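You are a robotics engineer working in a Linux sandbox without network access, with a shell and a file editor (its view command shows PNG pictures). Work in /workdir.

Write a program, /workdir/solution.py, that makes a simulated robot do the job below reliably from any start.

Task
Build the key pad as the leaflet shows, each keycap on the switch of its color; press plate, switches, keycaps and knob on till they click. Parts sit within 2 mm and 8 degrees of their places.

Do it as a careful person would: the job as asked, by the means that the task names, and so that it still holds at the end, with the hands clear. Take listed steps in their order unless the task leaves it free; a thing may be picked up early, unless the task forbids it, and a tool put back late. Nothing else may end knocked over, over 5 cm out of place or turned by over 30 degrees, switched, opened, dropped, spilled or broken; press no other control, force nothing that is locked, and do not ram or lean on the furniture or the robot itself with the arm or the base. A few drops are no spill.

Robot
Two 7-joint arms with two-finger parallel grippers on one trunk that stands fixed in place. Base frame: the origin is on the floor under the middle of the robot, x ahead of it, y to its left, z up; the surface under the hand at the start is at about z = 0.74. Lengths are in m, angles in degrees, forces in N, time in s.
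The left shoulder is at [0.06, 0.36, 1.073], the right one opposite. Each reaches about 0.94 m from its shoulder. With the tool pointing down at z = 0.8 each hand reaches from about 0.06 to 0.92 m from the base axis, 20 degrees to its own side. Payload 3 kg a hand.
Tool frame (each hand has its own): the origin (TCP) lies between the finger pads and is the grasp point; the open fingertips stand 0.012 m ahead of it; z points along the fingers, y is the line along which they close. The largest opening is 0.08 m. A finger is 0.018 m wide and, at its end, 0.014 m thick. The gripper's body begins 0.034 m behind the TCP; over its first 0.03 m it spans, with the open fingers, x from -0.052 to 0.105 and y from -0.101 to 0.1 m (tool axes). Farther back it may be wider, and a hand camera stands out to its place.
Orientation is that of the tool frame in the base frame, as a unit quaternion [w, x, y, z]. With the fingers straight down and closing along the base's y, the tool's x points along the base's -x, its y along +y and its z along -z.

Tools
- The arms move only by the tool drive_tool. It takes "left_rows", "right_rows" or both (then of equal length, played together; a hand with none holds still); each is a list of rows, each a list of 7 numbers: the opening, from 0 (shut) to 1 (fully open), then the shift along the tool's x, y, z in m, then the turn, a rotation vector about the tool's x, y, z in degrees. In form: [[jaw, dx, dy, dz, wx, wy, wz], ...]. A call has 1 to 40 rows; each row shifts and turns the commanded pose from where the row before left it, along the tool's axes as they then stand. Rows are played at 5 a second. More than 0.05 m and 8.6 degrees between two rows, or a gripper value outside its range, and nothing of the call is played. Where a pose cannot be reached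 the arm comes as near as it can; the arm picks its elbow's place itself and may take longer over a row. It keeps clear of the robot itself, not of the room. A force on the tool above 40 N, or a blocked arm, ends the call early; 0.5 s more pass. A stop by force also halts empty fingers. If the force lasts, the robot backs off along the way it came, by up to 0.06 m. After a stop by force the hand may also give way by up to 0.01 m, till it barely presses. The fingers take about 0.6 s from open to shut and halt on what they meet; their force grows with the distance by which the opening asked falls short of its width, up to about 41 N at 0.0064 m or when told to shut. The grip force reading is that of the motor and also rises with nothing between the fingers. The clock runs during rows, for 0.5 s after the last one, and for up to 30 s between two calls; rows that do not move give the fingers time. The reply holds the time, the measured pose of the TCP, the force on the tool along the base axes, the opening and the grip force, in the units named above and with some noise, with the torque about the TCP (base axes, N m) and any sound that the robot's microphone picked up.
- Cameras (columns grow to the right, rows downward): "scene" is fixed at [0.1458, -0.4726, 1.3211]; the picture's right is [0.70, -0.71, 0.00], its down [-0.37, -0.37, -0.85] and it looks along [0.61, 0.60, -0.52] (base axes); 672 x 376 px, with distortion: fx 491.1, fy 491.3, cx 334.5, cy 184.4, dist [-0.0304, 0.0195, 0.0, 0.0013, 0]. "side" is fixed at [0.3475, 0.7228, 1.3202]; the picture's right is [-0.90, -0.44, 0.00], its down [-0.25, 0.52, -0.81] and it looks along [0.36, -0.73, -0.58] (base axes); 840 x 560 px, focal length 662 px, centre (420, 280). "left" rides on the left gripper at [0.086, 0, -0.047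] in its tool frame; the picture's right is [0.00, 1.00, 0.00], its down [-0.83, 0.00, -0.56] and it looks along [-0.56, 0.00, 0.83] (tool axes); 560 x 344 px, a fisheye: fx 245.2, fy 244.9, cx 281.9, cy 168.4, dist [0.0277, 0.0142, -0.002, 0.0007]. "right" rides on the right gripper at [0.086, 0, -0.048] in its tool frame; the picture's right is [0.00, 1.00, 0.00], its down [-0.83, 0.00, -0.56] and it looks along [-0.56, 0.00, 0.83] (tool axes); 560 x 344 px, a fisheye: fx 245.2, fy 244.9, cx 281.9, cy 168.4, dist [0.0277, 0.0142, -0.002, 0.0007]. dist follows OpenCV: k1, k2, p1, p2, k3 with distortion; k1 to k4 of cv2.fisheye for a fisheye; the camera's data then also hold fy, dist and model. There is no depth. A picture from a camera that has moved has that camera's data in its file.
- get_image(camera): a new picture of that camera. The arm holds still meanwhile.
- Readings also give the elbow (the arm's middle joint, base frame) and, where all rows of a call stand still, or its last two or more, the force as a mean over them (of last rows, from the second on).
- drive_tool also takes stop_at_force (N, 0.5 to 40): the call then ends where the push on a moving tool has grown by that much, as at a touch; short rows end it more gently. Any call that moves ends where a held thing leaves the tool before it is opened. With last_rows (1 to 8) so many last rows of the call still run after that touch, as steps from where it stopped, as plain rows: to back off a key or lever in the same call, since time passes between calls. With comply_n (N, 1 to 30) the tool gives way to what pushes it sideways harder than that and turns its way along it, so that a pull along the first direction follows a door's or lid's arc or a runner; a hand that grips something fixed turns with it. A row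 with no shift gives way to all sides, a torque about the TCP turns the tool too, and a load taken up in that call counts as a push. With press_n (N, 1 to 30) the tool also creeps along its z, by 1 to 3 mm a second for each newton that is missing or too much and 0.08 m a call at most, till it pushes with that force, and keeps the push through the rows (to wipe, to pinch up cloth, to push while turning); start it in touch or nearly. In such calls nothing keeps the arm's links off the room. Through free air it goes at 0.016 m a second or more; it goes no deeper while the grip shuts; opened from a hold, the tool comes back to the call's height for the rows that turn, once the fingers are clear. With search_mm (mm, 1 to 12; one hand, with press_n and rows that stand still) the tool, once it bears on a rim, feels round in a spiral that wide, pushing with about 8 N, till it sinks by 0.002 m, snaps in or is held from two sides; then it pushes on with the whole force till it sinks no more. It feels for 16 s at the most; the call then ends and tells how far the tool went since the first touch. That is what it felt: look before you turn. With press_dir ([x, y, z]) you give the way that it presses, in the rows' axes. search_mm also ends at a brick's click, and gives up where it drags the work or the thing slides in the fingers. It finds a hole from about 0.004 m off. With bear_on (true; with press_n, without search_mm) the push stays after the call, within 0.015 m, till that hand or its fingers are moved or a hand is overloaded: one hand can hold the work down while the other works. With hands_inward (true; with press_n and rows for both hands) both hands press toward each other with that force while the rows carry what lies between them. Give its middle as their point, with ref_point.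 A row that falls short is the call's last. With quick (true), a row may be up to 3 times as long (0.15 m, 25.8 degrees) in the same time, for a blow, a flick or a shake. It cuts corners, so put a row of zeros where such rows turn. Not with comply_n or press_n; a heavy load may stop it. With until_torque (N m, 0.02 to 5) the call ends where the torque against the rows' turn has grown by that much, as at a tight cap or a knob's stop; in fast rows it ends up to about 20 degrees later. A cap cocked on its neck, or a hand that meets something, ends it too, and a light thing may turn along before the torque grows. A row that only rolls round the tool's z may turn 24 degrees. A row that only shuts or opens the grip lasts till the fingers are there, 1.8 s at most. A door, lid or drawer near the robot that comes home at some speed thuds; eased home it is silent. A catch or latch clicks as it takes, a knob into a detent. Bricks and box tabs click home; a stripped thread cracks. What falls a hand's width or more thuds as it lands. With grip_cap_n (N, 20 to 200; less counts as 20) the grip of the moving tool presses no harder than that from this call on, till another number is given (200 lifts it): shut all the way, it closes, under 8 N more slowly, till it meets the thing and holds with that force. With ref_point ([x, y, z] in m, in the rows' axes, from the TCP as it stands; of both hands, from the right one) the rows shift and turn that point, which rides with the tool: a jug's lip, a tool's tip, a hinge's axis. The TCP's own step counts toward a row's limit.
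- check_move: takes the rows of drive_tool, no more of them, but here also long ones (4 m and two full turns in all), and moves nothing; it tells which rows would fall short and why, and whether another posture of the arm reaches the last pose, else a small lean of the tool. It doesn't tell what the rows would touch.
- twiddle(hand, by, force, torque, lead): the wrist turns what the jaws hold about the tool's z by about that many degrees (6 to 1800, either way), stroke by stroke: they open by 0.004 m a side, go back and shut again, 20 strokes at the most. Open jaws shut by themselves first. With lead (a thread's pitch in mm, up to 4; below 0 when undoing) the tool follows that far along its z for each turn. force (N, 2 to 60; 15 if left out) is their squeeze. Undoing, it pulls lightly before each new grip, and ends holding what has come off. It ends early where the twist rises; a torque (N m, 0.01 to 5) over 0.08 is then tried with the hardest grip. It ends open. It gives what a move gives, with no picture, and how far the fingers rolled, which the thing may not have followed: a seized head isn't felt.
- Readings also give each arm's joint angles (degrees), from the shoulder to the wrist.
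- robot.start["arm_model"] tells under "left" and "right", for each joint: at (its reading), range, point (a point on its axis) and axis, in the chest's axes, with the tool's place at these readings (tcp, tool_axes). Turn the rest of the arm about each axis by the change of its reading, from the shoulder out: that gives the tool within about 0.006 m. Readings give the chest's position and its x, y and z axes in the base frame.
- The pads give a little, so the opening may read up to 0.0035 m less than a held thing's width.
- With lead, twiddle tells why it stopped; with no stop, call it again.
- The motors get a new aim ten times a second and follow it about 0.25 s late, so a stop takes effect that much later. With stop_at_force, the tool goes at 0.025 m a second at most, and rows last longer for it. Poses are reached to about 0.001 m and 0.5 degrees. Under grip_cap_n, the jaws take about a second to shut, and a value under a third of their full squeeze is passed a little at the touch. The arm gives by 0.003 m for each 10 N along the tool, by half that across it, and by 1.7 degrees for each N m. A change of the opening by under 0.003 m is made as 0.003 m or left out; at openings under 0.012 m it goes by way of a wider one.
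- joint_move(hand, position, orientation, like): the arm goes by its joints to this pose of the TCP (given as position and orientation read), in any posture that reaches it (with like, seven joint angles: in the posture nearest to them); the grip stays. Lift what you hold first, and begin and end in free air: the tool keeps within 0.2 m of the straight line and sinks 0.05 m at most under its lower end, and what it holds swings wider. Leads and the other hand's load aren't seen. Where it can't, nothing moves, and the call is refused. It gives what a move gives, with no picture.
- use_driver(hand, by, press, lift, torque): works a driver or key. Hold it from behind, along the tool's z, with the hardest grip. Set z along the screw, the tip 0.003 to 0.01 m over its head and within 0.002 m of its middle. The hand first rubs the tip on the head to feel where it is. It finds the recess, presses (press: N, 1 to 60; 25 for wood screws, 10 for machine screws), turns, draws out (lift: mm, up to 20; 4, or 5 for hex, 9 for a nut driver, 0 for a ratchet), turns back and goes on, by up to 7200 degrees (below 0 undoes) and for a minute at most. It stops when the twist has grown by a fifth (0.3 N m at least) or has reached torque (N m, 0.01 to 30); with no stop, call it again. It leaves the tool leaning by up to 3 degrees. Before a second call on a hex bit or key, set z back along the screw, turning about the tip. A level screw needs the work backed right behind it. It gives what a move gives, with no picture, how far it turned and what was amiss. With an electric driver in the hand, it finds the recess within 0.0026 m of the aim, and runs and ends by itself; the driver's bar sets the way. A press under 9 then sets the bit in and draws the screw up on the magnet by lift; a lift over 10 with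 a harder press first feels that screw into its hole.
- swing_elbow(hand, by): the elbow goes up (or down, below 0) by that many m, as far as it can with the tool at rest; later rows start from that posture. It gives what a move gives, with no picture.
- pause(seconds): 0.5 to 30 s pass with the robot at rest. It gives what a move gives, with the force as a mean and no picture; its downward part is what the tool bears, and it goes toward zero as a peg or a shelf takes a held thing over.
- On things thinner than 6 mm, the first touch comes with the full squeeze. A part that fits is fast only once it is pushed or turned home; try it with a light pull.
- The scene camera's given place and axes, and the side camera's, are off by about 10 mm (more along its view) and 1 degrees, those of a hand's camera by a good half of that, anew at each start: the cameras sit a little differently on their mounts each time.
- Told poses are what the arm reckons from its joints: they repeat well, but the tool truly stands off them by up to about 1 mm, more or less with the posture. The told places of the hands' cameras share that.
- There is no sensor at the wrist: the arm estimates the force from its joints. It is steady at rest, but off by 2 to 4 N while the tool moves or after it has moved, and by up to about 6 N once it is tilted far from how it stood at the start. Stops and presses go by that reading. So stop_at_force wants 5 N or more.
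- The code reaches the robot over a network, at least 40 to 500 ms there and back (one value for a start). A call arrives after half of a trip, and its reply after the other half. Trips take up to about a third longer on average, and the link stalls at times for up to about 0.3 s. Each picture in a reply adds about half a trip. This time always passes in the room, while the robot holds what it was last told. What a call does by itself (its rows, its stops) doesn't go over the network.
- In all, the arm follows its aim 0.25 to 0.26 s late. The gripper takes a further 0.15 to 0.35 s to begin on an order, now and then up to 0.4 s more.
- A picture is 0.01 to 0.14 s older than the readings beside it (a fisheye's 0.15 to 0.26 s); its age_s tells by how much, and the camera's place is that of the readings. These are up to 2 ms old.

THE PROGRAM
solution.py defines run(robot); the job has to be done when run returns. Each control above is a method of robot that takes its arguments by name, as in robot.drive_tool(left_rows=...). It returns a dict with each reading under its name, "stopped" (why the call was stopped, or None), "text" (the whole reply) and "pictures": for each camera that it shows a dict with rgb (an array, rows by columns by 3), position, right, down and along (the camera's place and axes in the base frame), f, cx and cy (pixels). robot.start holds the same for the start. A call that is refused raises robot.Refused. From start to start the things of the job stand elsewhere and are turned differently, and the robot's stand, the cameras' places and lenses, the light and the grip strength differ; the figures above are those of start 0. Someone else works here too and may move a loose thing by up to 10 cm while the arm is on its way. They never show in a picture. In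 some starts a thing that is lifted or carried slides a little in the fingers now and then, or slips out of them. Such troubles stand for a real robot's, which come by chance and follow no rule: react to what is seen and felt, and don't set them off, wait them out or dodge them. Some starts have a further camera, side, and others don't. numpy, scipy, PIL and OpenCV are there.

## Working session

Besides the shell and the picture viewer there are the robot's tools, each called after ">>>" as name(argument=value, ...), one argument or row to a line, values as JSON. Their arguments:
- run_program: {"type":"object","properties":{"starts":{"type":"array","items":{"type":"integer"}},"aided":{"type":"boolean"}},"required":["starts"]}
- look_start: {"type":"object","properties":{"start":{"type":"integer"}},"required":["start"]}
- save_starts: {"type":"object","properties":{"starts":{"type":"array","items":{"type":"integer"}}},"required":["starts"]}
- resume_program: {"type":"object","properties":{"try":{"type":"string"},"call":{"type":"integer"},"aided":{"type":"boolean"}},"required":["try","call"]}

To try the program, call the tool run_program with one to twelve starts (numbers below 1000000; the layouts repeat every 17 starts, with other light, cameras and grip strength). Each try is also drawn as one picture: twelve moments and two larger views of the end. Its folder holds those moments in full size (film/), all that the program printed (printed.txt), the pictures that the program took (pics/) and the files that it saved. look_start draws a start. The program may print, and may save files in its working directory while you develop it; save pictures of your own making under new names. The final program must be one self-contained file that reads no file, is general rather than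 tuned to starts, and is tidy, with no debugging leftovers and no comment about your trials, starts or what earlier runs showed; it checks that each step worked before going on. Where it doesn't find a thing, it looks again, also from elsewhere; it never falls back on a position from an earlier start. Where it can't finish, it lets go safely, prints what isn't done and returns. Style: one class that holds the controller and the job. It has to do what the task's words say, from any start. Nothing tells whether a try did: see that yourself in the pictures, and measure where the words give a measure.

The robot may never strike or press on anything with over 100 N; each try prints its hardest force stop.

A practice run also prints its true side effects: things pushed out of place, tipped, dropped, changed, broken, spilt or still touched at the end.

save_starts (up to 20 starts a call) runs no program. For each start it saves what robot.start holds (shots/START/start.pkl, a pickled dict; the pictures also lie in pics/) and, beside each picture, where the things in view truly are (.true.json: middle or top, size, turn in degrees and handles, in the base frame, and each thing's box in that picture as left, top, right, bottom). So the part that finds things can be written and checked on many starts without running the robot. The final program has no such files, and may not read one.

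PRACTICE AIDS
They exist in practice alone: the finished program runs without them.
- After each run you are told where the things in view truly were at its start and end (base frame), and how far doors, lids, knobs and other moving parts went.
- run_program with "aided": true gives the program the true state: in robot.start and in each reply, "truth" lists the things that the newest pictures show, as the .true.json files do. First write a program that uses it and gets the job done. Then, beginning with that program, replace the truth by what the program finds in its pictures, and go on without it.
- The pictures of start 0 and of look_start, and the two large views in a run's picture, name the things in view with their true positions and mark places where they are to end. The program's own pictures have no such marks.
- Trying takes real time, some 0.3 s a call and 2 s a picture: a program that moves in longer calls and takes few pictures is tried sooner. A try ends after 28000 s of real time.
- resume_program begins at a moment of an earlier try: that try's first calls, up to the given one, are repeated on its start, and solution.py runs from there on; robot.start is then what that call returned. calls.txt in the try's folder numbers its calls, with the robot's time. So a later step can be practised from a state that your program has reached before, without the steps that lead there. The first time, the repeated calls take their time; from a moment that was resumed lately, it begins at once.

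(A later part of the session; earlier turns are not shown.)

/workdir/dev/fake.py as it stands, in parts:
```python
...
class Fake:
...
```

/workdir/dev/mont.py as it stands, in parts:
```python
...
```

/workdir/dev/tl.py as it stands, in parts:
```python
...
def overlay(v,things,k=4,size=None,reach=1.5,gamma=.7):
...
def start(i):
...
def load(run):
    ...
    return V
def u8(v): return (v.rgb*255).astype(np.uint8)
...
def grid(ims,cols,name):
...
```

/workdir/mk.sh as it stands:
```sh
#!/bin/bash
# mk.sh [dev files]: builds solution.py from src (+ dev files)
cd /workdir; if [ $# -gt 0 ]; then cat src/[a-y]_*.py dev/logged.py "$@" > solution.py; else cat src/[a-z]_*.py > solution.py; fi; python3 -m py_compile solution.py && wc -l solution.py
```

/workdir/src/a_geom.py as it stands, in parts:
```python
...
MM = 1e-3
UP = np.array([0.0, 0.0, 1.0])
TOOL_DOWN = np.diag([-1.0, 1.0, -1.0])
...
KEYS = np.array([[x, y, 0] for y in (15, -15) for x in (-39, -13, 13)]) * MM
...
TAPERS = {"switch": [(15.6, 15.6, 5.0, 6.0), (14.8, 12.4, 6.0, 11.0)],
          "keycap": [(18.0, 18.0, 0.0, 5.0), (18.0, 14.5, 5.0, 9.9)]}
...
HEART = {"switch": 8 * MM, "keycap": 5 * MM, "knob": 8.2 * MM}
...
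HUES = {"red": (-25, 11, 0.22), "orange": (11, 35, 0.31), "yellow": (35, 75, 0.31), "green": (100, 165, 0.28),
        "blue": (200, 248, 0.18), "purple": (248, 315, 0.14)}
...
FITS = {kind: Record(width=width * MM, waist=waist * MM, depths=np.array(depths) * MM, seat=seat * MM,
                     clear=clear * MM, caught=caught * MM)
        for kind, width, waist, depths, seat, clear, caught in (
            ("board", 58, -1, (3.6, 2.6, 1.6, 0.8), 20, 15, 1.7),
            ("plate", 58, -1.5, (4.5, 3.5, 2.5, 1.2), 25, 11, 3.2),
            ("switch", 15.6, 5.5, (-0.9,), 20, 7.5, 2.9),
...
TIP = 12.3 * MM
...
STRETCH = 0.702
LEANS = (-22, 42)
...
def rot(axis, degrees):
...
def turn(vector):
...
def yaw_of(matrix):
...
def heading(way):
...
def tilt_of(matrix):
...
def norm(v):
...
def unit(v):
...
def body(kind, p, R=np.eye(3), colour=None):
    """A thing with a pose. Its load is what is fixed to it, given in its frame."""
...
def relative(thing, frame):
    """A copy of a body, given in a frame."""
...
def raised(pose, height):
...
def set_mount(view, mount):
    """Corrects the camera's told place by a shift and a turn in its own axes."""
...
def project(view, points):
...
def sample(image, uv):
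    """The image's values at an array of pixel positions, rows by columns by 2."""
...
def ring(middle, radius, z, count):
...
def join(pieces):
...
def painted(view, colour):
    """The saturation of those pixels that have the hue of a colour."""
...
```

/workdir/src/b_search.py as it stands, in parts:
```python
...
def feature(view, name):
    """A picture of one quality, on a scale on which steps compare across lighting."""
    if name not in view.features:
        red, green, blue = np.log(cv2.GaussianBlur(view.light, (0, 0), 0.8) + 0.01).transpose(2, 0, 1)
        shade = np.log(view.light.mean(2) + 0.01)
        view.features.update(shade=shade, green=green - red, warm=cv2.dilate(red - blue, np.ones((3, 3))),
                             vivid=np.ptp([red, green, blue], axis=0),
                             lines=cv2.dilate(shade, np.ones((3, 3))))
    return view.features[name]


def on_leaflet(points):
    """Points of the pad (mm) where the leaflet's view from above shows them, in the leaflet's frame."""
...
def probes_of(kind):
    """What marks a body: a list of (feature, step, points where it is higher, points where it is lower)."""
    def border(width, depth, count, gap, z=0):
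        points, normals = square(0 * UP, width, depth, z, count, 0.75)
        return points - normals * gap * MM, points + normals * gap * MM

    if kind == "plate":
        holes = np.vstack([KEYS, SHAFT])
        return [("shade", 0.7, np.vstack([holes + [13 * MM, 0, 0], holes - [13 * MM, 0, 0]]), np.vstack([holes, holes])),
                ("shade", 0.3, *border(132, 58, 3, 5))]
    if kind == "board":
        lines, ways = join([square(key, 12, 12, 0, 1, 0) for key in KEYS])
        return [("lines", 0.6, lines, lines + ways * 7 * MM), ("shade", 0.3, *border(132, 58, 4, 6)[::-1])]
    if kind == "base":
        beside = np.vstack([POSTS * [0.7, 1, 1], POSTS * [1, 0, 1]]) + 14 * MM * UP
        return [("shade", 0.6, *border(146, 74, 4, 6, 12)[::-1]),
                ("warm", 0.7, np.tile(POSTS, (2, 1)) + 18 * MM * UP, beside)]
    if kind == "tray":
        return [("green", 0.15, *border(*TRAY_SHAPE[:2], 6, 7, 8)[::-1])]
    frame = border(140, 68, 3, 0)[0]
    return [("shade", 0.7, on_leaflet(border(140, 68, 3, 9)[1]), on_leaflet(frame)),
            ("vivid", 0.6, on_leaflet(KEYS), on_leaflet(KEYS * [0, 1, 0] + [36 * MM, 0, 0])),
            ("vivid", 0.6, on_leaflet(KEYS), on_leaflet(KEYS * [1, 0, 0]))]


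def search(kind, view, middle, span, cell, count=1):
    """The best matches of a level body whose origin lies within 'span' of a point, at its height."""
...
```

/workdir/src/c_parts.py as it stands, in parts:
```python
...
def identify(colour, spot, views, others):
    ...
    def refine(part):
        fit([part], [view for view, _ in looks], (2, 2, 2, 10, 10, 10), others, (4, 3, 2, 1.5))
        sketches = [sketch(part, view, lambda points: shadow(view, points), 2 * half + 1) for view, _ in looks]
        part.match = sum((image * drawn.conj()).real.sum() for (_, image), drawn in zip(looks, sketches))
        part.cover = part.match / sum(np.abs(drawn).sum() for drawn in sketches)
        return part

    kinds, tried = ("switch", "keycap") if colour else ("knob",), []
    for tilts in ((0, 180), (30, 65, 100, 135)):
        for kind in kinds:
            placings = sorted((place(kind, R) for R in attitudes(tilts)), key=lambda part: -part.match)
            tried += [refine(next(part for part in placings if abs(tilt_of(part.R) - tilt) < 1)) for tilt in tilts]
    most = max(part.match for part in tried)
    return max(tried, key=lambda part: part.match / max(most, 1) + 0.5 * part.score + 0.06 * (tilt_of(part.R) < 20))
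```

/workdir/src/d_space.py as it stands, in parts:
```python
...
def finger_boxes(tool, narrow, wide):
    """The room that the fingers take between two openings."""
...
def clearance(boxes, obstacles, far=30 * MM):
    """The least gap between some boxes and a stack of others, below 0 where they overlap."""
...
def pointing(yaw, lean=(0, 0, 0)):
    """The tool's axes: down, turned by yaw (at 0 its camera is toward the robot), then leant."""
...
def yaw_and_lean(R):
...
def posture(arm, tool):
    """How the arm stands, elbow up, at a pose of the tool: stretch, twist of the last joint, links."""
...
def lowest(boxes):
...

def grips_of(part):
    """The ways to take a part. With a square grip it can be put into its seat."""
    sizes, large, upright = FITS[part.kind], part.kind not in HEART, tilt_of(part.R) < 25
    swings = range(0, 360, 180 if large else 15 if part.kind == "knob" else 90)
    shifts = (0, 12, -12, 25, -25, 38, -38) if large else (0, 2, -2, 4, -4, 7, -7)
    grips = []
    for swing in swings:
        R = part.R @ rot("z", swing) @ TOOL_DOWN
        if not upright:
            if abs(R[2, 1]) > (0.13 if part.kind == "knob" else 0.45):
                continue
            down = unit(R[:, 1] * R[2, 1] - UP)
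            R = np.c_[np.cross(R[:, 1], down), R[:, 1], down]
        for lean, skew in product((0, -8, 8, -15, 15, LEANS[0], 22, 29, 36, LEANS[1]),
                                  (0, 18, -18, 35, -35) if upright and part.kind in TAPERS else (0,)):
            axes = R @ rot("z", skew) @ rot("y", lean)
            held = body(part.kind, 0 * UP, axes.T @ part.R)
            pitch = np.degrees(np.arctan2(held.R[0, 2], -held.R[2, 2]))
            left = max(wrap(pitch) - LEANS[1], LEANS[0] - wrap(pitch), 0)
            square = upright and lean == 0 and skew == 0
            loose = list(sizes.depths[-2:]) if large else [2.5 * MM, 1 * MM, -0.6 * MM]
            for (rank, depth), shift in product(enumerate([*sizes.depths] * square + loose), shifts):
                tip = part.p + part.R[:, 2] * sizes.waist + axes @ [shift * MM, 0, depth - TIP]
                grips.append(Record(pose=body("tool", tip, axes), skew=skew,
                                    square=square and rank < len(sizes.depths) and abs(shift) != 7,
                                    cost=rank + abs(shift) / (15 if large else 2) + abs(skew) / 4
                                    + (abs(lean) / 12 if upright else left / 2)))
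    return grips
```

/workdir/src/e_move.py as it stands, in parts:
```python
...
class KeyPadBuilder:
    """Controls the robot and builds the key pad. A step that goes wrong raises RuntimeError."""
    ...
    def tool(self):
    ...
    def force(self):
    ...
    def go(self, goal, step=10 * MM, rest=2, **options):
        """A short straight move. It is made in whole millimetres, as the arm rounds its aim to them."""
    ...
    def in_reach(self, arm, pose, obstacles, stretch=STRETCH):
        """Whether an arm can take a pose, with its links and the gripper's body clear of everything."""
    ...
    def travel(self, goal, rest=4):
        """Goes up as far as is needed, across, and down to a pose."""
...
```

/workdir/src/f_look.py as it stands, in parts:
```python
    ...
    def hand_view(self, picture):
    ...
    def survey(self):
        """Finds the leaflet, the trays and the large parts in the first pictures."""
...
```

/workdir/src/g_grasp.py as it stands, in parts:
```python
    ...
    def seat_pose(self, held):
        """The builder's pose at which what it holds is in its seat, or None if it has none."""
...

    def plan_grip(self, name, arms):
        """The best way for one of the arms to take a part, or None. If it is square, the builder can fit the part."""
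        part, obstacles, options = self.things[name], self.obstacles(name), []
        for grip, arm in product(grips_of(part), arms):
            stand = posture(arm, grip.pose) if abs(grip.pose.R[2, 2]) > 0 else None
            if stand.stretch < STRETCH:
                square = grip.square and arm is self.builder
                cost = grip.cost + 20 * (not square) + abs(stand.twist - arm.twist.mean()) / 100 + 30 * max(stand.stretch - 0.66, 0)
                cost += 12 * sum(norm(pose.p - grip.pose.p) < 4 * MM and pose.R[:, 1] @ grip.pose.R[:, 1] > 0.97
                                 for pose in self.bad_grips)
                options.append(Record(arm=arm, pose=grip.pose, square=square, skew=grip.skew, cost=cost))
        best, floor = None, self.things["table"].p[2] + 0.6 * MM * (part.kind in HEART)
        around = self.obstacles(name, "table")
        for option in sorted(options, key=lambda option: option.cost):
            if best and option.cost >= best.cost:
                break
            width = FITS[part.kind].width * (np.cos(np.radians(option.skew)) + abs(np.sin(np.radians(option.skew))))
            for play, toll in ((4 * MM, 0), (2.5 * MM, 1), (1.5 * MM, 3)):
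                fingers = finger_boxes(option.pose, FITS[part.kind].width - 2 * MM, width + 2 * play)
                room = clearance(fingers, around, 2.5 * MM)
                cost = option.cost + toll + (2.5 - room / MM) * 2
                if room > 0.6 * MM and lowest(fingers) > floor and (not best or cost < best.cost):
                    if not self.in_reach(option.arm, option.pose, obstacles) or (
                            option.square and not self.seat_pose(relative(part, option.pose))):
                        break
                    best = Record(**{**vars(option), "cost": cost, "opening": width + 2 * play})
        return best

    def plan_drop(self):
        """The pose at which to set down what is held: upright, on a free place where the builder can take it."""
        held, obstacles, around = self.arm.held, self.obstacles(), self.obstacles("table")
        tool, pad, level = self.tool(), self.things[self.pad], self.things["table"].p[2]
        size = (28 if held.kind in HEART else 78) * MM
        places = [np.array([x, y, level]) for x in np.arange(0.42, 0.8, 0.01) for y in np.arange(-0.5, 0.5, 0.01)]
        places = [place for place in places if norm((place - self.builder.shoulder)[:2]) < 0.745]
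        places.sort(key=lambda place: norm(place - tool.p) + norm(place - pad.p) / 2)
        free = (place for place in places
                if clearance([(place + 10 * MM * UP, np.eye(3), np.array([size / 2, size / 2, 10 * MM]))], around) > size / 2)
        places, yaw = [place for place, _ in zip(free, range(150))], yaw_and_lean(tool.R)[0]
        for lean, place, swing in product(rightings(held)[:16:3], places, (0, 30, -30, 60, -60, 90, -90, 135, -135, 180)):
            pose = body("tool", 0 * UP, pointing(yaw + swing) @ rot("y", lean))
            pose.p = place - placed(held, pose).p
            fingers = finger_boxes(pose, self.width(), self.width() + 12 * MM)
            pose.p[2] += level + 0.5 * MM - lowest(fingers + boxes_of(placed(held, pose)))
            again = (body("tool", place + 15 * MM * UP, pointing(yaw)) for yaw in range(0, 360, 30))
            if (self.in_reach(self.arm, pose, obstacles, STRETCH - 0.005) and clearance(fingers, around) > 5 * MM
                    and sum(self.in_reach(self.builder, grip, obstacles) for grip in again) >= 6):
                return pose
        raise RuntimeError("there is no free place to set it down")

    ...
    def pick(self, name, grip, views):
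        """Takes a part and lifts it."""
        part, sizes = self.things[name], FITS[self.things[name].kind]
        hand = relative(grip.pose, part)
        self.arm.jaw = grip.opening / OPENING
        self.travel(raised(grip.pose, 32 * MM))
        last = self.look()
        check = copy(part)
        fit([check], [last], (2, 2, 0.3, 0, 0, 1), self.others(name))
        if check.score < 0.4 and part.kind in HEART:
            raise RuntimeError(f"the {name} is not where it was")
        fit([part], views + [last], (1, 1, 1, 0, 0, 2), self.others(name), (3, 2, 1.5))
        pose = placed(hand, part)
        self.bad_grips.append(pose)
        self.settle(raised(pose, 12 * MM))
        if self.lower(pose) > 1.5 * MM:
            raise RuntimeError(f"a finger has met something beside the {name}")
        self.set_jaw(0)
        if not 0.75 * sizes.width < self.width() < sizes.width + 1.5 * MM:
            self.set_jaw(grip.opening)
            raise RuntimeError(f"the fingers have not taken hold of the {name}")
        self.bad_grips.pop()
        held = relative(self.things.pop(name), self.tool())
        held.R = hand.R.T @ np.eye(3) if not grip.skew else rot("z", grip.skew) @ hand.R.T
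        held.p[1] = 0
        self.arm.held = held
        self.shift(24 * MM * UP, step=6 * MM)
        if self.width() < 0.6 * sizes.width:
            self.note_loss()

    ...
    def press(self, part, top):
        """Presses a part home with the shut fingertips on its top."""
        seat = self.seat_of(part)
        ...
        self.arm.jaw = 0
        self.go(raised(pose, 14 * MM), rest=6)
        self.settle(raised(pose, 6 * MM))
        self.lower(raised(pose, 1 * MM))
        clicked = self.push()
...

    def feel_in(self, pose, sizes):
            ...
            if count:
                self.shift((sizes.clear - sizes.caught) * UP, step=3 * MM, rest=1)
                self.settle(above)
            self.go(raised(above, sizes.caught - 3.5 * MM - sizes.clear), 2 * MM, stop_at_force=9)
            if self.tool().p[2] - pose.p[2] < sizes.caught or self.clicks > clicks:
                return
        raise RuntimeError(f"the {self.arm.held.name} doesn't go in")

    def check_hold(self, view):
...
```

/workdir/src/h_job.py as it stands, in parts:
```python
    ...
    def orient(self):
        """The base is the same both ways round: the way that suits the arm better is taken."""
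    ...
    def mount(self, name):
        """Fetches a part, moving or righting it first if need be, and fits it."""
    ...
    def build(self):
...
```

```bash
cd /workdir && python3 - <<'E'
s=open('src/d_space.py').read()
i=s.index('def grips_of')
s=s[:i]+'''def grips_of(part):
    """The ways to take a part, with their costs. With a square grip it can be put into its seat."""
    sizes, large, upright = FITS[part.kind], part.kind not in HEART, tilt_of(part.R) < 25
    swings = range(0, 360, 180 if large else 15 if part.kind == "knob" else 90)
    shifts = (0, 12, -12, 25, -25, 38, -38) if large else (0, 2, -2, 4, -4, 7, -7)
    skews = (0, 18, -18, 35, -35) if upright and part.kind in TAPERS else (0,)
    loose = sizes.depths[1:] if large else np.array([2.5, 1, -0.6]) * MM
    grips = []
    for swing, skew, lean in product(swings, skews, (0, -8, 8, -15, 15, 22, 29, 36, *LEANS)):
        R = part.R @ rot("z", swing) @ TOOL_DOWN
        slant = 0 if upright else np.degrees(np.arcsin(abs(R[2, 1])))
        if slant > (8 if part.kind == "knob" else 46):
            continue
        R = (R if upright else pointing(heading(R[:, 1]) - 90)) @ rot("z", skew) @ rot("y", lean)
        up = part.R[:, 2] @ R
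        pitch = np.degrees(np.arctan2(up[0], -up[2]))
        cost = (abs(skew) + slant) / 4 + (abs(lean) / 12 if upright else max(pitch - LEANS[1], LEANS[0] - pitch, 0) / 2)
        width = sizes.width * (1 if part.kind == "knob" else np.abs(R[:, 1] @ part.R)[:2].sum())
        exact = sizes.depths if upright and lean == skew == 0 else []
        for (rank, depth), shift in product([*enumerate(exact), *enumerate(loose, len(exact))], shifts):
            grips.append(Record(p=part.p + part.R[:, 2] * sizes.waist + R @ [shift * MM, 0, depth - TIP], R=R, width=width,
                                square=rank < len(exact) and abs(shift) != 7,
                                cost=cost + rank + abs(shift) / (15 if large else 2)))
    return grips


def gripped(part, tool):
    """A part in the tool's frame, once the fingers have centred it and turned its sides their way."""
    held = relative(part, tool)
    waist = (held.p + held.R[:, 2] * FITS[part.kind].waist) * [1, 0, 1]
    if part.kind != "knob":
        side = max((sign * axis for axis in held.R.T[:2] for sign in (1, -1)), key=lambda axis: axis[1])
        held.R = turn(unit(np.cross(side, [0, 1, 0])) * np.arccos(min(side[1], 1))) @ held.R
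    held.p = waist - held.R[:, 2] * FITS[part.kind].waist
    return held
'''
open('src/d_space.py','w').write(s)

s=open('src/g_grasp.py').read()
i=s.index('    def plan_grip');j=s.index('    def plan_drop')
s=s[:i]+'''    def plan_grip(self, name, arms):
        """The best way for one of the arms to take a part, or None. If it is square, the builder can fit the part."""
        part, obstacles, around = self.things[name], self.obstacles(name), self.obstacles(name, "table")
        best, floor = None, self.things["table"].p[2] + 0.6 * MM * (part.kind in HEART)
        options = [(grip.cost + 20 * (not grip.square or arm is not self.builder), grip, arm)
                   for grip, arm in product(grips_of(part), arms)]
        for least, grip, arm in sorted(options, key=lambda option: option[0]):
            if best and least >= best.cost:
                break
            pose, square = body("tool", grip.p, grip.R), grip.square and arm is self.builder
            if norm(pose.p - arm.length * pose.R[:, 2] - arm.shoulder) > STRETCH + arm.offset:
                continue
            for play, toll in ((4 * MM, 0), (2.5 * MM, 1), (1.5 * MM, 3)):
                fingers = finger_boxes(pose, FITS[part.kind].width - 2 * MM, grip.width + 2 * play)
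                room = clearance(fingers, around, 2.5 * MM)
                cost = least + toll + (2.5 - room / MM) * 2
                if room < 0.6 * MM or lowest(fingers) < floor or (best and cost >= best.cost):
                    continue
                stand = posture(arm, pose)
                cost += abs(stand.twist - arm.twist.mean()) / 100 + 30 * max(stand.stretch - 0.66, 0) + 12 * sum(
                    norm(bad.p - pose.p) < 4 * MM and abs(bad.R[:, 1] @ pose.R[:, 1]) > 0.97 for bad in self.bad_grips)
                if not self.in_reach(arm, pose, obstacles) or (square and not self.seat_pose(relative(part, pose))):
                    break
                if not best or cost < best.cost:
                    best = Record(arm=arm, pose=pose, square=square, cost=cost, opening=grip.width + 2 * play)
        return best

'''+s[j:]
s=s.replace('''        held = relative(self.things.pop(name), self.tool())
        held.R = hand.R.T @ np.eye(3) if not grip.skew else rot("z", grip.skew) @ hand.R.T
        held.p[1] = 0
        self.arm.held = held
''','''        self.arm.held = gripped(self.things.pop(name), self.tool())
''')
s=s.replace('''                self.shift((sizes.clear - sizes.caught) * UP, step=3 * MM, rest=1)''','''                self.shift((sizes.clear - sizes.caught + 3 * MM) * UP, step=3 * MM, rest=1)''')
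s=s.replace('''self.clicks > clicks:
                return
''','''self.clicks > clicks:
                self.shift(2 * MM * UP)
                return
''')
s=s.replace('''        self.go(raised(pose, 14 * MM), rest=6)
''','''        self.travel(raised(pose, 20 * MM), rest=6)
''')
open('src/g_grasp.py','w').write(s)
s=open('src/d_space.py').read()
s=s.replace('''        if slant > (8''','''        if slant > (8''')
open('src/d_space.py','w').write(s)
s=open('src/c_parts.py').read()
s=s.replace('for tilts in ((0, 180), (30, 65, 100, 135)):','for tilts in ((0, 180), (30, 65, 100, 135)) if colour else ((0,), (90,)):')
open('src/c_parts.py','w').write(s)
E
cat > dev/logged.py <<'E'


import pickle,time,traceback,functools
np.set_printoptions(suppress=True,linewidth=170,precision=2)
def tbody(t):
    n=t['name'];p=np.array(t['centre'],float);R=rot('z',t['yaw'])
    if n=='switch plate': p[2]=t['foot_top_z'][1];return body('plate',p,R)
    if n=='pad circuit board': p[2]-=.0098;return body('board',p,R)
    p[2]=t['foot_top_z'][0]
    if n=='pad base': return body('base',p,R)
    if n=='volume knob': return body('knob',p,R)
    return body(n.split()[1],p,R,n.split()[0])
def show(b,tag=''): print('  ',tag,b.name,b.p*1e3,'yaw %.1f tilt %.1f score %.2f'%(yaw_of(b.R),tilt_of(b.R),b.score),flush=True)
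class Spy:
    def __init__(s,robot,owner): s.r=robot;s.o=owner;s.start=robot.start;s.Refused=robot.Refused;s.n=0
    def __getattr__(s,k):
        def f(**kw):
            r=getattr(s.r,k)(**kw);s.n+=1;s.o.note(r);return r
        return f
class Logged(KeyPadBuilder):
    def __init__(s,robot):
        s.log=[];s.truth={};s.tag='';s.lines=[];s.depth=0;super().__init__(Spy(robot,s));s.note(robot.start)
    def note(s,r):
        for t in r.get('truth',[]) or []: s.truth[tbody(t).name]=t
    def say(s,*a):
        s.lines.append('%4d %4d %5.0f '%(s.robot.n,len(s.log),s.readings['t'])+'  '*s.depth+' '.join(map(str,a)))
    def state(s): return pickle.loads(pickle.dumps(dict(things=s.things,held=s.arm.held,pad=s.pad,colours=s.colours,arms={a.name:(a.mount,a.level,a.jaw) for a in s.arms},builder=s.builder.name,arm=s.arm.name,readings={k:v for k,v in s.readings.items() if k!='pictures'})))
    def look(s):
        r=s.robot.get_image(camera=s.arm.name);pic=r['pictures'][s.arm.name]
        s.log.append(dict(tag=s.tag,picture=pic,tool=s.tool(),width=s.width(),mount=s.arm.mount.copy(),truth=dict(s.truth),t=s.readings['t'],call=s.robot.n,**s.state()))
        return s.hand_view(pic)
    def play(s,poses,rest,**kw):
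        try: return super().play(poses,rest,**kw)
        finally:
            r=s.readings;h=[l[:40] for l in r['text'].splitlines() if l.startswith('heard')]
            s.say('.',s.arm.name[0],len(poses),s.tool().p*1e3,'F',s.force().round(1),'w%.1f'%(s.width()*1e3),h or '',(r['stopped'] or '')[:60])
    def save(s):
        pickle.dump(dict(log=s.log,mounts={a.name:a.mount for a in s.arms}),open('log.pkl','wb'));open('trace.txt','w').write('\n'.join(s.lines)+'\n')
def brief(x):
    if isinstance(x,Record) and hasattr(x,'kind'): return '<%s %s y%.1f t%.1f s%.2f>'%(x.name,x.p*1e3,yaw_of(x.R),tilt_of(x.R),x.score)
    if isinstance(x,Record) and hasattr(x,'opening'): return '<grip %s sq%d c%.1f o%.1f %s y%.0f l%.0f>'%(x.arm.name,x.square,x.cost,x.opening*1e3,x.pose.p*1e3,yaw_and_lean(x.pose.R)[0],180-tilt_of(x.pose.R))
    if isinstance(x,Record): return getattr(x,'name','<>')
    if isinstance(x,(list,tuple)): return '['+', '.join(map(brief,x))+']'
    if isinstance(x,float): return '%.4g'%x
    if isinstance(x,np.ndarray): return str(x*1e3)
    return str(x)
def traced(name):
    f=getattr(KeyPadBuilder,name)
    def g(s,*a,**k):
        quiet=name in('plan_grip','plan_drop','track','match','check_hold','scan')
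        if not quiet: s.say('>',name,brief(a));s.tag=name
        s.depth+=1;t0=time.process_time()
        try: r=f(s,*a,**k)
        except Exception as e: s.depth-=1;s.say('!',name,repr(e));raise
        s.depth-=1;extra=''
        if name in('track','locate','calibrate'): extra=brief(s.things[a[0]])
        if name=='calibrate': extra+=' mount %s %s'%(s.arm.mount[:3]*1e3,np.degrees(s.arm.mount[3:]))
        if name=='scan': extra=''.join('\n'+' '*24+brief(s.things[n])+(' true %s t%d'%((tbody(s.truth[n]).p-s.things[n].p)*1e3,s.truth[n]['tilt']) if n in s.truth else '') for n in r)
        if name in('pick','check_hold'):
            h=s.arm.held;extra=brief(h)
            if name=='check_hold' and h.name in s.truth: extra+=' true %s t%d'%((tbody(s.truth[h.name]).p-s.tool().p)@s.tool().R*1e3,s.truth[h.name]['tilt'])
        if quiet or extra or r is not None: s.say('<',name,a[0] if quiet and a and isinstance(a[0],str) else '',brief(r) if name not in('scan','locate','calibrate','inspect') else '',extra,'(%.1fs)'%(time.process_time()-t0))
        return r
    return g
for _n in 'survey match track locate calibrate read_leaflet scan inspect hunt plan_grip plan_drop pick take set_down push press feel_in check_hold line_up insert mount recover confirm review'.split():
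    if hasattr(KeyPadBuilder,_n): setattr(Logged,_n,traced(_n))
E
cat > dev/x20.py <<'E'
def run(robot):
    s=Logged(robot)
    try: s.build()
    except Exception: traceback.print_exc(limit=-3)
    finally: s.save();print('calls',s.robot.n,'pictures',len(s.log),'t',s.readings['t'],'todo',getattr(s,'todo',None))
E
./mk.sh dev/x20.py; cat > dev/t_plan.py <<'E'
from fake import *
for i in map(int,sys.argv[1:]):
    r=Fake(i);s=KeyPadBuilder(r);t0=time.time();s.survey();T=start(i)[2];s.colours=['red','yellow','blue','green','orange','purple']
    for t in T.values(): b=tbody(t);b.score=1;s.things[b.name]=b
    for a in s.arms:
        tr=s.things[a.name+' tray'];set_mount(a.view,np.zeros(6))
    s.orient();out=[]
    for n in ['board','plate']+[f'{c} {k}' for k in TAPERS for c in s.colours]+['knob']:
        if n not in s.things: out.append(n+':?');continue
        g=s.plan_grip(n,s.arms);out.append(n[:2]+n.split()[-1][0]+':'+('%s%.0f'%('Q' if g.square else 'B' if g.arm is s.builder else 'H',g.cost) if g else '--'))
        s.things.pop(n)
    print(i,' '.join(out),'%.1fs'%(time.time()-t0))
E
cd dev; python3 t_plan.py 0 1 2 3
```

```text
1488 solution.py
0 bob:Q1 plp:Q1 res:Q0 yes:Q4 bls:H28 grs:Q3 ors:Q0 pus:H29 rek:H29 yek:H21 blk:H20 grk:Q1 ork:H20 puk:H20 knk:Q0 8.3s
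1 bob:Q2 plp:Q0 res:H22 yes:H24 bls:H21 grs:H28 ors:H23 pus:H22 rek:H20 yek:H25 blk:H25 grk:H24 ork:-- puk:-- knk:H20 12.9s
2 bob:Q1 plp:Q0 res:H34 yes:Q4 bls:H22 grs:Q3 ors:Q1 pus:H20 rek:-- yek:H32 blk:H25 grk:Q0 ork:H25 puk:Q1 knk:Q1 11.0s
3 bob:Q0 plp:Q0 res:Q4 yes:Q3 bls:H20 grs:Q0 ors:Q0 pus:Q1 rek:-- yek:Q2 blk:Q4 grk:H20 ork:Q4 puk:Q0 knk:H20 9.2s
```

>>> run_program(
  starts=[0,5],
  aided=true,
)

```text
start 0: the program ran to its end; ended at 90 s after 58 calls; force stops 0; side effects: none; picture: runs/022_start0/film.png
truly, at the start (base frame, m): pad base middle [0.651, 0.102, 0.754], turned -152.0 degrees; pad circuit board middle [0.735, 0.304, 0.768], turned -105.0 degrees; switch plate middle [0.643, 0.328, 0.757], turned -105.0 degrees; red switch middle [0.648, -0.072, 0.752], turned 47.0 degrees; yellow switch middle [0.737, -0.028, 0.752], turned -27.0 degrees; blue switch middle [0.882, -0.189, 0.748], turned 142.0 degrees; green switch middle [0.65, -0.033, 0.752], turned -176.0 degrees; orange switch middle [0.684, -0.037, 0.752], turned -94.0 degrees; purple switch middle [0.574, -0.118, 0.748], turned -18.0 degrees; red keycap middle [0.76, -0.09, 0.749], turned 170.0 degrees; yellow keycap middle [0.762, -0.125, 0.749], turned -90.0 degrees; blue keycap middle [0.736, -0.167, 0.749], turned 76.0 degrees; green keycap middle [0.662, -0.123, 0.749], turned -113.0 degrees; orange keycap middle [0.647, -0.166, 0.749], turned 104.0 degrees; purple keycap middle [0.722, -0.124, 0.749], turned -35.0 degrees; volume knob middle [0.616, -0.126, 0.752], turned -19.0 degrees
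truly, at the end (base frame, m): pad base middle [0.651, 0.102, 0.754], turned -152.0 degrees; pad circuit board middle [0.735, 0.304, 0.768], turned -105.0 degrees; switch plate middle [0.643, 0.328, 0.757], turned -105.0 degrees; red switch middle [0.648, -0.072, 0.752], turned 47.0 degrees; yellow switch middle [0.737, -0.028, 0.752], turned -27.0 degrees; blue switch middle [0.882, -0.189, 0.748], turned 142.0 degrees; green switch middle [0.65, -0.033, 0.752], turned -176.0 degrees; orange switch middle [0.684, -0.037, 0.752], turned -94.0 degrees; purple switch middle [0.574, -0.118, 0.748], turned -18.0 degrees; red keycap middle [0.76, -0.09, 0.749], turned 170.0 degrees; yellow keycap middle [0.762, -0.125, 0.749], turned -90.0 degrees; blue keycap middle [0.736, -0.167, 0.749], turned 76.0 degrees; green keycap middle [0.662, -0.123, 0.749], turned -113.0 degrees; orange keycap middle [0.647, -0.166, 0.749], turned 104.0 degrees; purple keycap middle [0.722, -0.124, 0.749], turned -35.0 degrees; volume knob middle [0.616, -0.126, 0.752], turned -19.0 degrees
the leaflet could not be read
the leaflet could not be read
the leaflet could not be read
the leaflet could not be read
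the leaflet could not be read
the leaflet could not be read
Traceback (most recent call last):
  File "solution.py", line 1486, in run
    try: s.build()
         ~~~~~~~^^
  File "solution.py", line 1411, in build
    self.persist(self.read_leaflet)
    ~~~~~~~~~~~~^^^^^^^^^^^^^^^^^^^
  File "solution.py", line 1406, in persist
    raise RuntimeError("giving up")
RuntimeError: giving up
calls 58 pictures 26 t 90.0 todo None

start 5: the program ran to its end; ended at 93 s after 58 calls; force stops 0; side effects: none; picture: runs/022_start5/film.png
truly, at the start (base frame, m): pad base middle [0.648, -0.075, 0.754], turned 101.0 degrees; pad circuit board middle [0.608, -0.315, 0.768], turned 104.0 degrees; switch plate middle [0.705, -0.265, 0.757], turned 90.0 degrees; red switch middle [0.676, 0.07, 0.752], turned 165.0 degrees; yellow switch middle [0.674, 0.117, 0.752], turned -164.0 degrees; blue switch middle [0.751, 0.065, 0.752], turned -179.0 degrees; green switch middle [0.593, 0.214, 0.752], turned -110.0 degrees; orange switch middle [0.603, 0.044, 0.748], turned 26.0 degrees; purple switch middle [0.752, 0.102, 0.752], turned 146.0 degrees; red keycap middle [0.714, 0.072, 0.749], turned 95.0 degrees; yellow keycap middle [0.588, 0.175, 0.749], turned 90.0 degrees; blue keycap middle [0.635, 0.039, 0.745], turned -155.0 degrees; green keycap middle [0.588, 0.131, 0.749], turned 90.0 degrees; orange keycap middle [0.636, 0.175, 0.749], turned 90.0 degrees; purple keycap middle [0.578, 0.093, 0.749], turned 46.0 degrees; volume knob middle [0.66, 0.213, 0.752], turned 90.0 degrees
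truly, at the end (base frame, m): pad base middle [0.648, -0.075, 0.754], turned 101.0 degrees; pad circuit board middle [0.608, -0.315, 0.768], turned 104.0 degrees; switch plate middle [0.705, -0.265, 0.757], turned 90.0 degrees; red switch middle [0.676, 0.07, 0.752], turned 165.0 degrees; yellow switch middle [0.674, 0.117, 0.752], turned -164.0 degrees; blue switch middle [0.751, 0.065, 0.752], turned -179.0 degrees; green switch middle [0.593, 0.214, 0.752], turned -110.0 degrees; orange switch middle [0.603, 0.044, 0.748], turned 26.0 degrees; purple switch middle [0.752, 0.102, 0.752], turned 146.0 degrees; red keycap middle [0.714, 0.072, 0.749], turned 95.0 degrees; yellow keycap middle [0.588, 0.175, 0.749], turned 90.0 degrees; blue keycap middle [0.635, 0.039, 0.745], turned -155.0 degrees; green keycap middle [0.588, 0.131, 0.749], turned 90.0 degrees; orange keycap middle [0.636, 0.175, 0.749], turned 90.0 degrees; purple keycap middle [0.578, 0.093, 0.749], turned 46.0 degrees; volume knob middle [0.66, 0.213, 0.752], turned 90.0 degrees
the leaflet could not be read
the leaflet could not be read
the leaflet could not be read
the leaflet could not be read
the leaflet could not be read
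the leaflet could not be read
Traceback (most recent call last):
  File "solution.py", line 1486, in run
    try: s.build()
         ~~~~~~~^^
  File "solution.py", line 1411, in build
    self.persist(self.read_leaflet)
    ~~~~~~~~~~~~^^^^^^^^^^^^^^^^^^^
  File "solution.py", line 1406, in persist
    raise RuntimeError("giving up")
RuntimeError: giving up
calls 58 pictures 26 t 92.2 todo None
```

```bash
cd /workdir/dev && grep -v ' \. [lr] ' ../runs/022_start0/trace.txt | head -12; python3 - <<'E'
from tl import *
for s in (0,5):
    V=load(f'022_start{s}');v=V[8];l=v.e['things']['leaflet'];m=search('leaflet',v,l.p,(.11,.11),.002)[0];print(m.score)
    for key in KEYS:
        uv = project(v, on_leaflet(ring(key, 3, 0, 8)[0]) @ m.R.T + m.p)
        print({c:round(float(np.median(sample(painted(v,c),uv[None]))),2) for c in HUES if np.median(sample(painted(v,c),uv[None]))>0})
E
```

```text
   0    0     0 > survey []
   1    0     8 > calibrate [plate]
   3    1    11   < match plate <plate [643.84 327.03 750.37] y-104.5 t0.8 s1.00>  (0.3s)
  13    6    28 < calibrate   <plate [643.64 329.05 759.11] y-105.2 t0.2 s1.00> mount [ 0.58  5.56 -7.37] [0.41 0.44 1.05] (0.9s)
  13    6    28 > locate [base, -24.7]
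  15    7    33   < match base <base [652.08 103.   740.23] y27.4 t0.3 s0.87>  (0.2s)
  17    8    35   < track base True <base [651.74 103.08 740.26] y27.4 t0.1 s0.89> (0.0s)
  17    8    35 < locate   <base [651.74 103.08 740.26] y27.4 t0.1 s0.89> (0.3s)
  17    8    35 > read_leaflet []
  23   11    43 ! read_leaflet RuntimeError('the leaflet could not be read')
  23   11    43 > recover []
  24   11    46 > read_leaflet []
0.9649487222356902
{'red': 0.68}
{'yellow': 0.68}
{'green': 0.43, 'blue': 0.52}
{'green': 1.17}
{'orange': 0.72}
{'purple': 0.42}
0.9886858939092599
{'red': 0.73}
{'yellow': 0.75}
{'green': 0.47, 'blue': 0.66}
{'green': 1.37}
{'orange': 0.74}
{'purple': 0.49}
```

```bash
cd /workdir && sed -i 's/green=green - red, warm/greenish=green - red, warm/; s/return \[("green", 0.15/return [("greenish", 0.15/' src/b_search.py && ./mk.sh dev/x20.py
```

```text
1488 solution.py
```

>>> run_program(
  starts=[0,5],
  aided=true,
)

```text
start 0: the program ran to its end; ended at 171 s after 84 calls; force stops 0; side effects: none; picture: runs/023_start0/film.png
truly, at the start (base frame, m): pad base middle [0.651, 0.102, 0.754], turned -152.0 degrees; pad circuit board middle [0.735, 0.304, 0.768], turned -105.0 degrees; switch plate middle [0.643, 0.328, 0.757], turned -105.0 degrees; red switch middle [0.648, -0.072, 0.752], turned 47.0 degrees; yellow switch middle [0.737, -0.028, 0.752], turned -27.0 degrees; blue switch middle [0.882, -0.189, 0.748], turned 142.0 degrees; green switch middle [0.65, -0.033, 0.752], turned -176.0 degrees; orange switch middle [0.684, -0.037, 0.752], turned -94.0 degrees; purple switch middle [0.574, -0.118, 0.748], turned -18.0 degrees; red keycap middle [0.76, -0.09, 0.749], turned 170.0 degrees; yellow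 keycap middle [0.762, -0.125, 0.749], turned -90.0 degrees; blue keycap middle [0.736, -0.167, 0.749], turned 76.0 degrees; green keycap middle [0.662, -0.123, 0.749], turned -113.0 degrees; orange keycap middle [0.647, -0.166, 0.749], turned 104.0 degrees; purple keycap middle [0.722, -0.124, 0.749], turned -35.0 degrees; volume knob middle [0.616, -0.126, 0.752], turned -19.0 degrees
truly, at the end (base frame, m): pad base middle [0.651, 0.102, 0.754], turned -152.0 degrees; pad circuit board middle [0.735, 0.304, 0.768], turned -105.0 degrees; switch plate middle [0.643, 0.328, 0.757], turned -105.0 degrees; red switch middle [0.648, -0.072, 0.752], turned 47.0 degrees; yellow switch middle [0.737, -0.028, 0.752], turned -27.0 degrees; blue switch middle [0.882, -0.189, 0.748], turned 142.0 degrees; green switch middle [0.65, -0.033, 0.752], turned -176.0 degrees; orange switch middle [0.684, -0.037, 0.752], turned -94.0 degrees; purple switch middle [0.574, -0.118, 0.748], turned -18.0 degrees; red keycap middle [0.76, -0.09, 0.749], turned 170.0 degrees; yellow keycap middle [0.762, -0.125, 0.749], turned -90.0 degrees; blue keycap middle [0.736, -0.167, 0.749], turned 76.0 degrees; green keycap middle [0.662, -0.123, 0.749], turned -113.0 degrees; orange keycap middle [0.647, -0.166, 0.749], turned 104.0 degrees; purple keycap middle [0.722, -0.124, 0.749], turned -35.0 degrees; volume knob middle [0.616, -0.126, 0.752], turned -19.0 degrees
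the board is not to be seen
the board is not to be seen
the board is not to be seen
the board is not to be seen
the board is not to be seen
the board is not to be seen
Traceback (most recent call last):
  File "solution.py", line 1486, in run
    try: s.build()
         ~~~~~~~^^
  File "solution.py", line 1415, in build
    self.persist(self.mount, self.todo[0])
    ~~~~~~~~~~~~^^^^^^^^^^^^^^^^^^^^^^^^^^
  File "solution.py", line 1406, in persist
    raise RuntimeError("giving up")
RuntimeError: giving up
calls 84 pictures 39 t 170.3 todo ['board', 'plate', 'red switch', 'yellow switch', 'blue switch', 'green switch', 'orange switch', 'purple switch', 'red keycap', 'yellow keycap', 'blue keycap', 'green keycap', 'orange keycap', 'purple keycap', 'knob']

start 5: the program ran to its end; ended at 99 s after 49 calls; force stops 0; side effects: pad board is still touched; picture: runs/023_start5/film.png
truly, at the start (base frame, m): pad base middle [0.648, -0.075, 0.754], turned 101.0 degrees; pad circuit board middle [0.608, -0.315, 0.768], turned 104.0 degrees; switch plate middle [0.705, -0.265, 0.757], turned 90.0 degrees; red switch middle [0.676, 0.07, 0.752], turned 165.0 degrees; yellow switch middle [0.674, 0.117, 0.752], turned -164.0 degrees; blue switch middle [0.751, 0.065, 0.752], turned -179.0 degrees; green switch middle [0.593, 0.214, 0.752], turned -110.0 degrees; orange switch middle [0.603, 0.044, 0.748], turned 26.0 degrees; purple switch middle [0.752, 0.102, 0.752], turned 146.0 degrees; red keycap middle [0.714, 0.072, 0.749], turned 95.0 degrees; yellow keycap middle [0.588, 0.175, 0.749], turned 90.0 degrees; blue keycap middle [0.635, 0.039, 0.745], turned -155.0 degrees; green keycap middle [0.588, 0.131, 0.749], turned 90.0 degrees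; orange keycap middle [0.636, 0.175, 0.749], turned 90.0 degrees; purple keycap middle [0.578, 0.093, 0.749], turned 46.0 degrees; volume knob middle [0.66, 0.213, 0.752], turned 90.0 degrees
truly, at the end (base frame, m): pad base middle [0.648, -0.075, 0.754], turned 101.0 degrees; pad circuit board middle [0.747, -0.066, 0.907], turned -79.0 degrees; switch plate middle [0.705, -0.265, 0.757], turned 90.0 degrees; red switch middle [0.676, 0.07, 0.752], turned 165.0 degrees; yellow switch middle [0.674, 0.117, 0.752], turned -164.0 degrees; blue switch middle [0.751, 0.065, 0.752], turned -179.0 degrees; green switch middle [0.593, 0.214, 0.752], turned -110.0 degrees; orange switch middle [0.603, 0.044, 0.748], turned 26.0 degrees; purple switch middle [0.752, 0.102, 0.752], turned 146.0 degrees; red keycap middle [0.714, 0.072, 0.749], turned 95.0 degrees; yellow keycap middle [0.588, 0.175, 0.749], turned 90.0 degrees; blue keycap middle [0.635, 0.039, 0.745], turned -155.0 degrees; green keycap middle [0.588, 0.131, 0.749], turned 90.0 degrees; orange keycap middle [0.636, 0.175, 0.749], turned 90.0 degrees; purple keycap middle [0.578, 0.093, 0.749], turned 46.0 degrees; volume knob middle [0.66, 0.213, 0.752], turned 90.0 degrees
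the board has slipped out of the fingers
the views of the base don't agree
there is no free place to set it down
there is no free place to set it down
there is no free place to set it down
there is no free place to set it down
Traceback (most recent call last):
  File "solution.py", line 1486, in run
    try: s.build()
         ~~~~~~~^^
  File "solution.py", line 1415, in build
    self.persist(self.mount, self.todo[0])
    ~~~~~~~~~~~~^^^^^^^^^^^^^^^^^^^^^^^^^^
  File "solution.py", line 1406, in persist
    raise RuntimeError("giving up")
RuntimeError: giving up
calls 49 pictures 17 t 98.8 todo ['board', 'plate', 'red switch', 'yellow switch', 'blue switch', 'green switch', 'orange switch', 'purple switch', 'red keycap', 'yellow keycap', 'blue keycap', 'green keycap', 'orange keycap', 'purple keycap', 'knob']
```

```bash
cd /workdir/dev && grep -v ' \. [lr] ' ../runs/023_start0/trace.txt | sed -n 9,22p; sed -n '/read_leaflet/,$p' ../runs/023_start5/trace.txt | cut -c1-190 | head -70; python3 - <<'E'
from tl import *
ims=[]
V=load('023_start0')
for v in V[9:11]: ims.append(u8(v))
V=load('023_start5')
for v in V[12:18]: ims.append(overlay(v,v.e['things']['base'],1))
grid(ims,2,'a')
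E
```

```text
  17    8    36 > read_leaflet []
  19    9    38   < track leaflet True <leaflet [850.66 150.37 740.02] y-93.1 t0.0 s0.78> (0.0s)
  19    9    38 < plan_grip board <grip left sq1 c0.6 o66.0 [731.  300.  762.7] y-108 l0>  (0.0s)
  19    9    38 < plan_grip plate <grip left sq1 c0.6 o66.0 [643.6  329.02 765.55] y-105 l0>  (0.0s)
  19    9    38 < plan_grip board <grip left sq1 c0.6 o66.0 [731.  300.  762.7] y-108 l0>  (0.0s)
  19    9    38 < plan_grip plate <grip left sq1 c0.6 o66.0 [643.6  329.02 765.55] y-105 l0>  (0.0s)
  19    9    38 > mount [board]
  19    9    38   > take [board]
  19    9    38     < plan_grip board <grip left sq1 c0.6 o66.0 [731.  300.  762.7] y-108 l0>  (0.0s)
  19    9    38     > locate [board, -108]
  21   10    43       < match board None  (0.5s)
  23   11    47       < match board <board [735.07 304.68 759.13] y-105.3 t0.4 s1.00>  (0.8s)
  25   12    51       < match board None  (0.5s)
  27   13    55       < match board <board [734.74 304.74 759.97] y-105.6 t1.3 s1.00>  (1.8s)
  17    8    35 > read_leaflet []
  18    8    41   . r 22 [483.4  10.3 890.9] F [-1.9  0.2 -0.3] w80.0  
  19    9    41   < track leaflet True <leaflet [ 502.5  -105.06  740.01] y88.6 t0.0 s0.98> (0.0s)
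  19    9    41 < plan_grip board <grip right sq1 c2.1 o66.0 [ 599.  -318.   763.7] y104 l0>  (0.0s)
  19    9    41 < plan_grip plate <grip right sq1 c0.4 o66.0 [ 704.29 -264.63  764.11] y89 l0>  (0.0s)
  19    9    41 < plan_grip board <grip right sq1 c2.1 o66.0 [ 599.  -318.   763.7] y104 l0>  (0.0s)
  19    9    41 < plan_grip plate <grip right sq1 c0.4 o66.0 [ 704.29 -264.63  764.11] y89 l0>  (0.0s)
  19    9    41 > mount [board]
  19    9    41   > take [board]
  19    9    41     < plan_grip board <grip right sq1 c2.1 o66.0 [ 599.  -318.   763.7] y104 l0>  (0.0s)
  19    9    41     > locate [board, 104]
  20    9    46       . r 11 [ 630.2 -299.9  839.4] F [-0.2 -1.   0.7] w80.0  
  21   10    46       < match board <board [ 607.45 -316.26  757.2 ] y103.7 t10.4 s1.00>  (0.5s)
  22   10    48       . r 3 [ 571.  -315.1  842.3] F [-1.5  0.3  0.6] w80.0  
  23   11    48       < track board True <board [ 607.43 -316.4   756.98] y103.5 t10.1 s0.98> (0.0s)
  23   11    48     < locate   <board [ 607.43 -316.4   756.98] y103.5 t10.1 s0.98> (0.6s)
  23   11    48     < plan_grip board <grip right sq1 c0.4 o66.0 [ 607.4  -315.05  764.57] y103 l10>  (0.0s)
  23   11    48     > pick [board, <grip right sq1 c0.4 o66.0 [ 607.4  -315.05  764.57] y103 l10>, [<>, <>]]
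  24   11    50       . r 3 [ 607.5 -315.2  796.3] F [-0.4 -0.5  0.4] w66.0  
  26   12    53       . r 5 [ 607.4 -314.6  776.8] F [-0.4 -1.2  0.1] w66.0  
  27   12    55       . r 7 [ 607.6 -315.1  764.8] F [-1.1 -0.3  0.7] w66.0  
  28   12    58       . r 0 [ 607.6 -315.2  764.9] F [-1.2 -0.4  0.8] w56.8  
  29   12    59       . r 5 [ 607.3 -314.9  786.4] F [-0.7  0.   0.9] w17.0  stopped in row 5 (right hand): the held thing left the tool;
  29   12    59     ! pick RuntimeError('the board has slipped out of the fingers')
  29   12    59   ! take RuntimeError('the board has slipped out of the fingers')
  29   12    59 ! mount RuntimeError('the board has slipped out of the fingers')
  29   12    59 > recover []
  30   12    61   . r 5 [ 607.6 -315.3  810.9] F [-0.9 -0.1  1.1] w0.0  
  30   12    61 > mount [board]
  30   12    61   > take [board]
  30   12    61     < plan_grip board <grip right sq0 c24.2 o66.0 [ 611.23 -332.77  762.6 ] y103 l29>  (0.1s)
  30   12    61     > locate [board, 103.3]
  31   12    63       . r 3 [ 638.6 -298.1  829. ] F [-0.4 -0.3 -0.3] w80.0  
  32   13    63       < match board <board [ 609.16 -317.61  757.42] y104.2 t9.2 s1.00>  (0.4s)
  33   13    66       . r 3 [ 572.2 -316.1  841.6] F [-0.4 -0.2  0. ] w80.0  
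  34   14    66       < track board True <board [ 608.93 -317.48  756.89] y104.1 t9.0 s0.75> (0.0s)
  34   14    66     < locate   <board [ 608.93 -317.48  756.89] y104.1 t9.0 s0.75> (0.5s)
  34   14    66     < plan_grip board <grip right sq1 c0.4 o66.0 [ 608.94 -316.27  764.49] y104 l9>  (0.0s)
  34   14    66     > pick [board, <grip right sq1 c0.4 o66.0 [ 608.94 -316.27  764.49] y104 l9>, [<>, <>]]
  35   14    68       . r 3 [ 609.8 -316.8  796.7] F [ 0.2  0.2 -0.2] w66.0  
  37   15    70       . r 5 [ 607.9 -315.8  777.2] F [-0.5  0.2  0.7] w66.0  
  38   15    72       . r 1 [ 609.5 -317.1  776.2] F [-0.2  0.1  0.9] w66.0  
  39   15    74       . r 7 [ 609.7 -316.5  764.4] F [-0.7 -0.5  0.3] w66.0  
  40   15    76       . r 0 [ 609.7 -316.6  764.4] F [-0.6 -0.5  0.4] w56.8  
  41   15    78       . r 5 [ 609.5 -316.8  787.3] F [ 0.3 -0.7  0.5] w56.8  
  41   15    78     < pick  None <board [-0.02  0.    7.47] y180.0 t179.7 s0.00> (0.1s)
  41   15    78   < take  True  (0.7s)
  41   15    78   > insert []
  41   15    78     > line_up []
  41   15    78       > locate [base, -79.73]
  42   15    85         . r 24 [ 560.7 -126.4  804.6] F [-0.3 -0.2 -0.1] w56.8  
  43   16    85         < match base <base [647.38 -75.32 738.58] y-79.6 t0.4 s0.90>  (0.2s)
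  44   16    89         . r 15 [747.2 -66.9 803.8] F [-0.6 -0.5  0.9] w56.8  
  45   17    89         < track base False <base [647.38 -75.32 738.58] y-79.6 t0.4 s0.90> (0.0s)
  45   17    89       ! locate RuntimeError("the views of the base don't agree")
  45   17    89     ! line_up RuntimeError("the views of the base don't agree")
  45   17    89   ! insert RuntimeError("the views of the base don't agree")
  45   17    89 ! mount RuntimeError("the views of the base don't agree")
  45   17    89 > recover []
  46   17    92   . r 5 [747.3 -67.  828.7] F [-0.4 -0.2 -0.1] w56.8  
  46   17    92   > set_down []
  46   17    92     ! plan_drop RuntimeError('there is no free place to set it down')
  46   17    92   ! set_down RuntimeError('there is no free place to set it down')
  46   17    92 ! recover RuntimeError('there is no free place to set it down')
  46   17    92 > recover []
  47   17    94   . r 5 [746.6 -66.7 853.4] F [-1.1 -0.2 -0.6] w56.8  
  47   17    94   > set_down []
  47   17    94     ! plan_drop RuntimeError('there is no free place to set it down')
  47   17    94   ! set_down RuntimeError('there is no free place to set it down')
  47   17    94 ! recover RuntimeError('there is no free place to set it down')
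```

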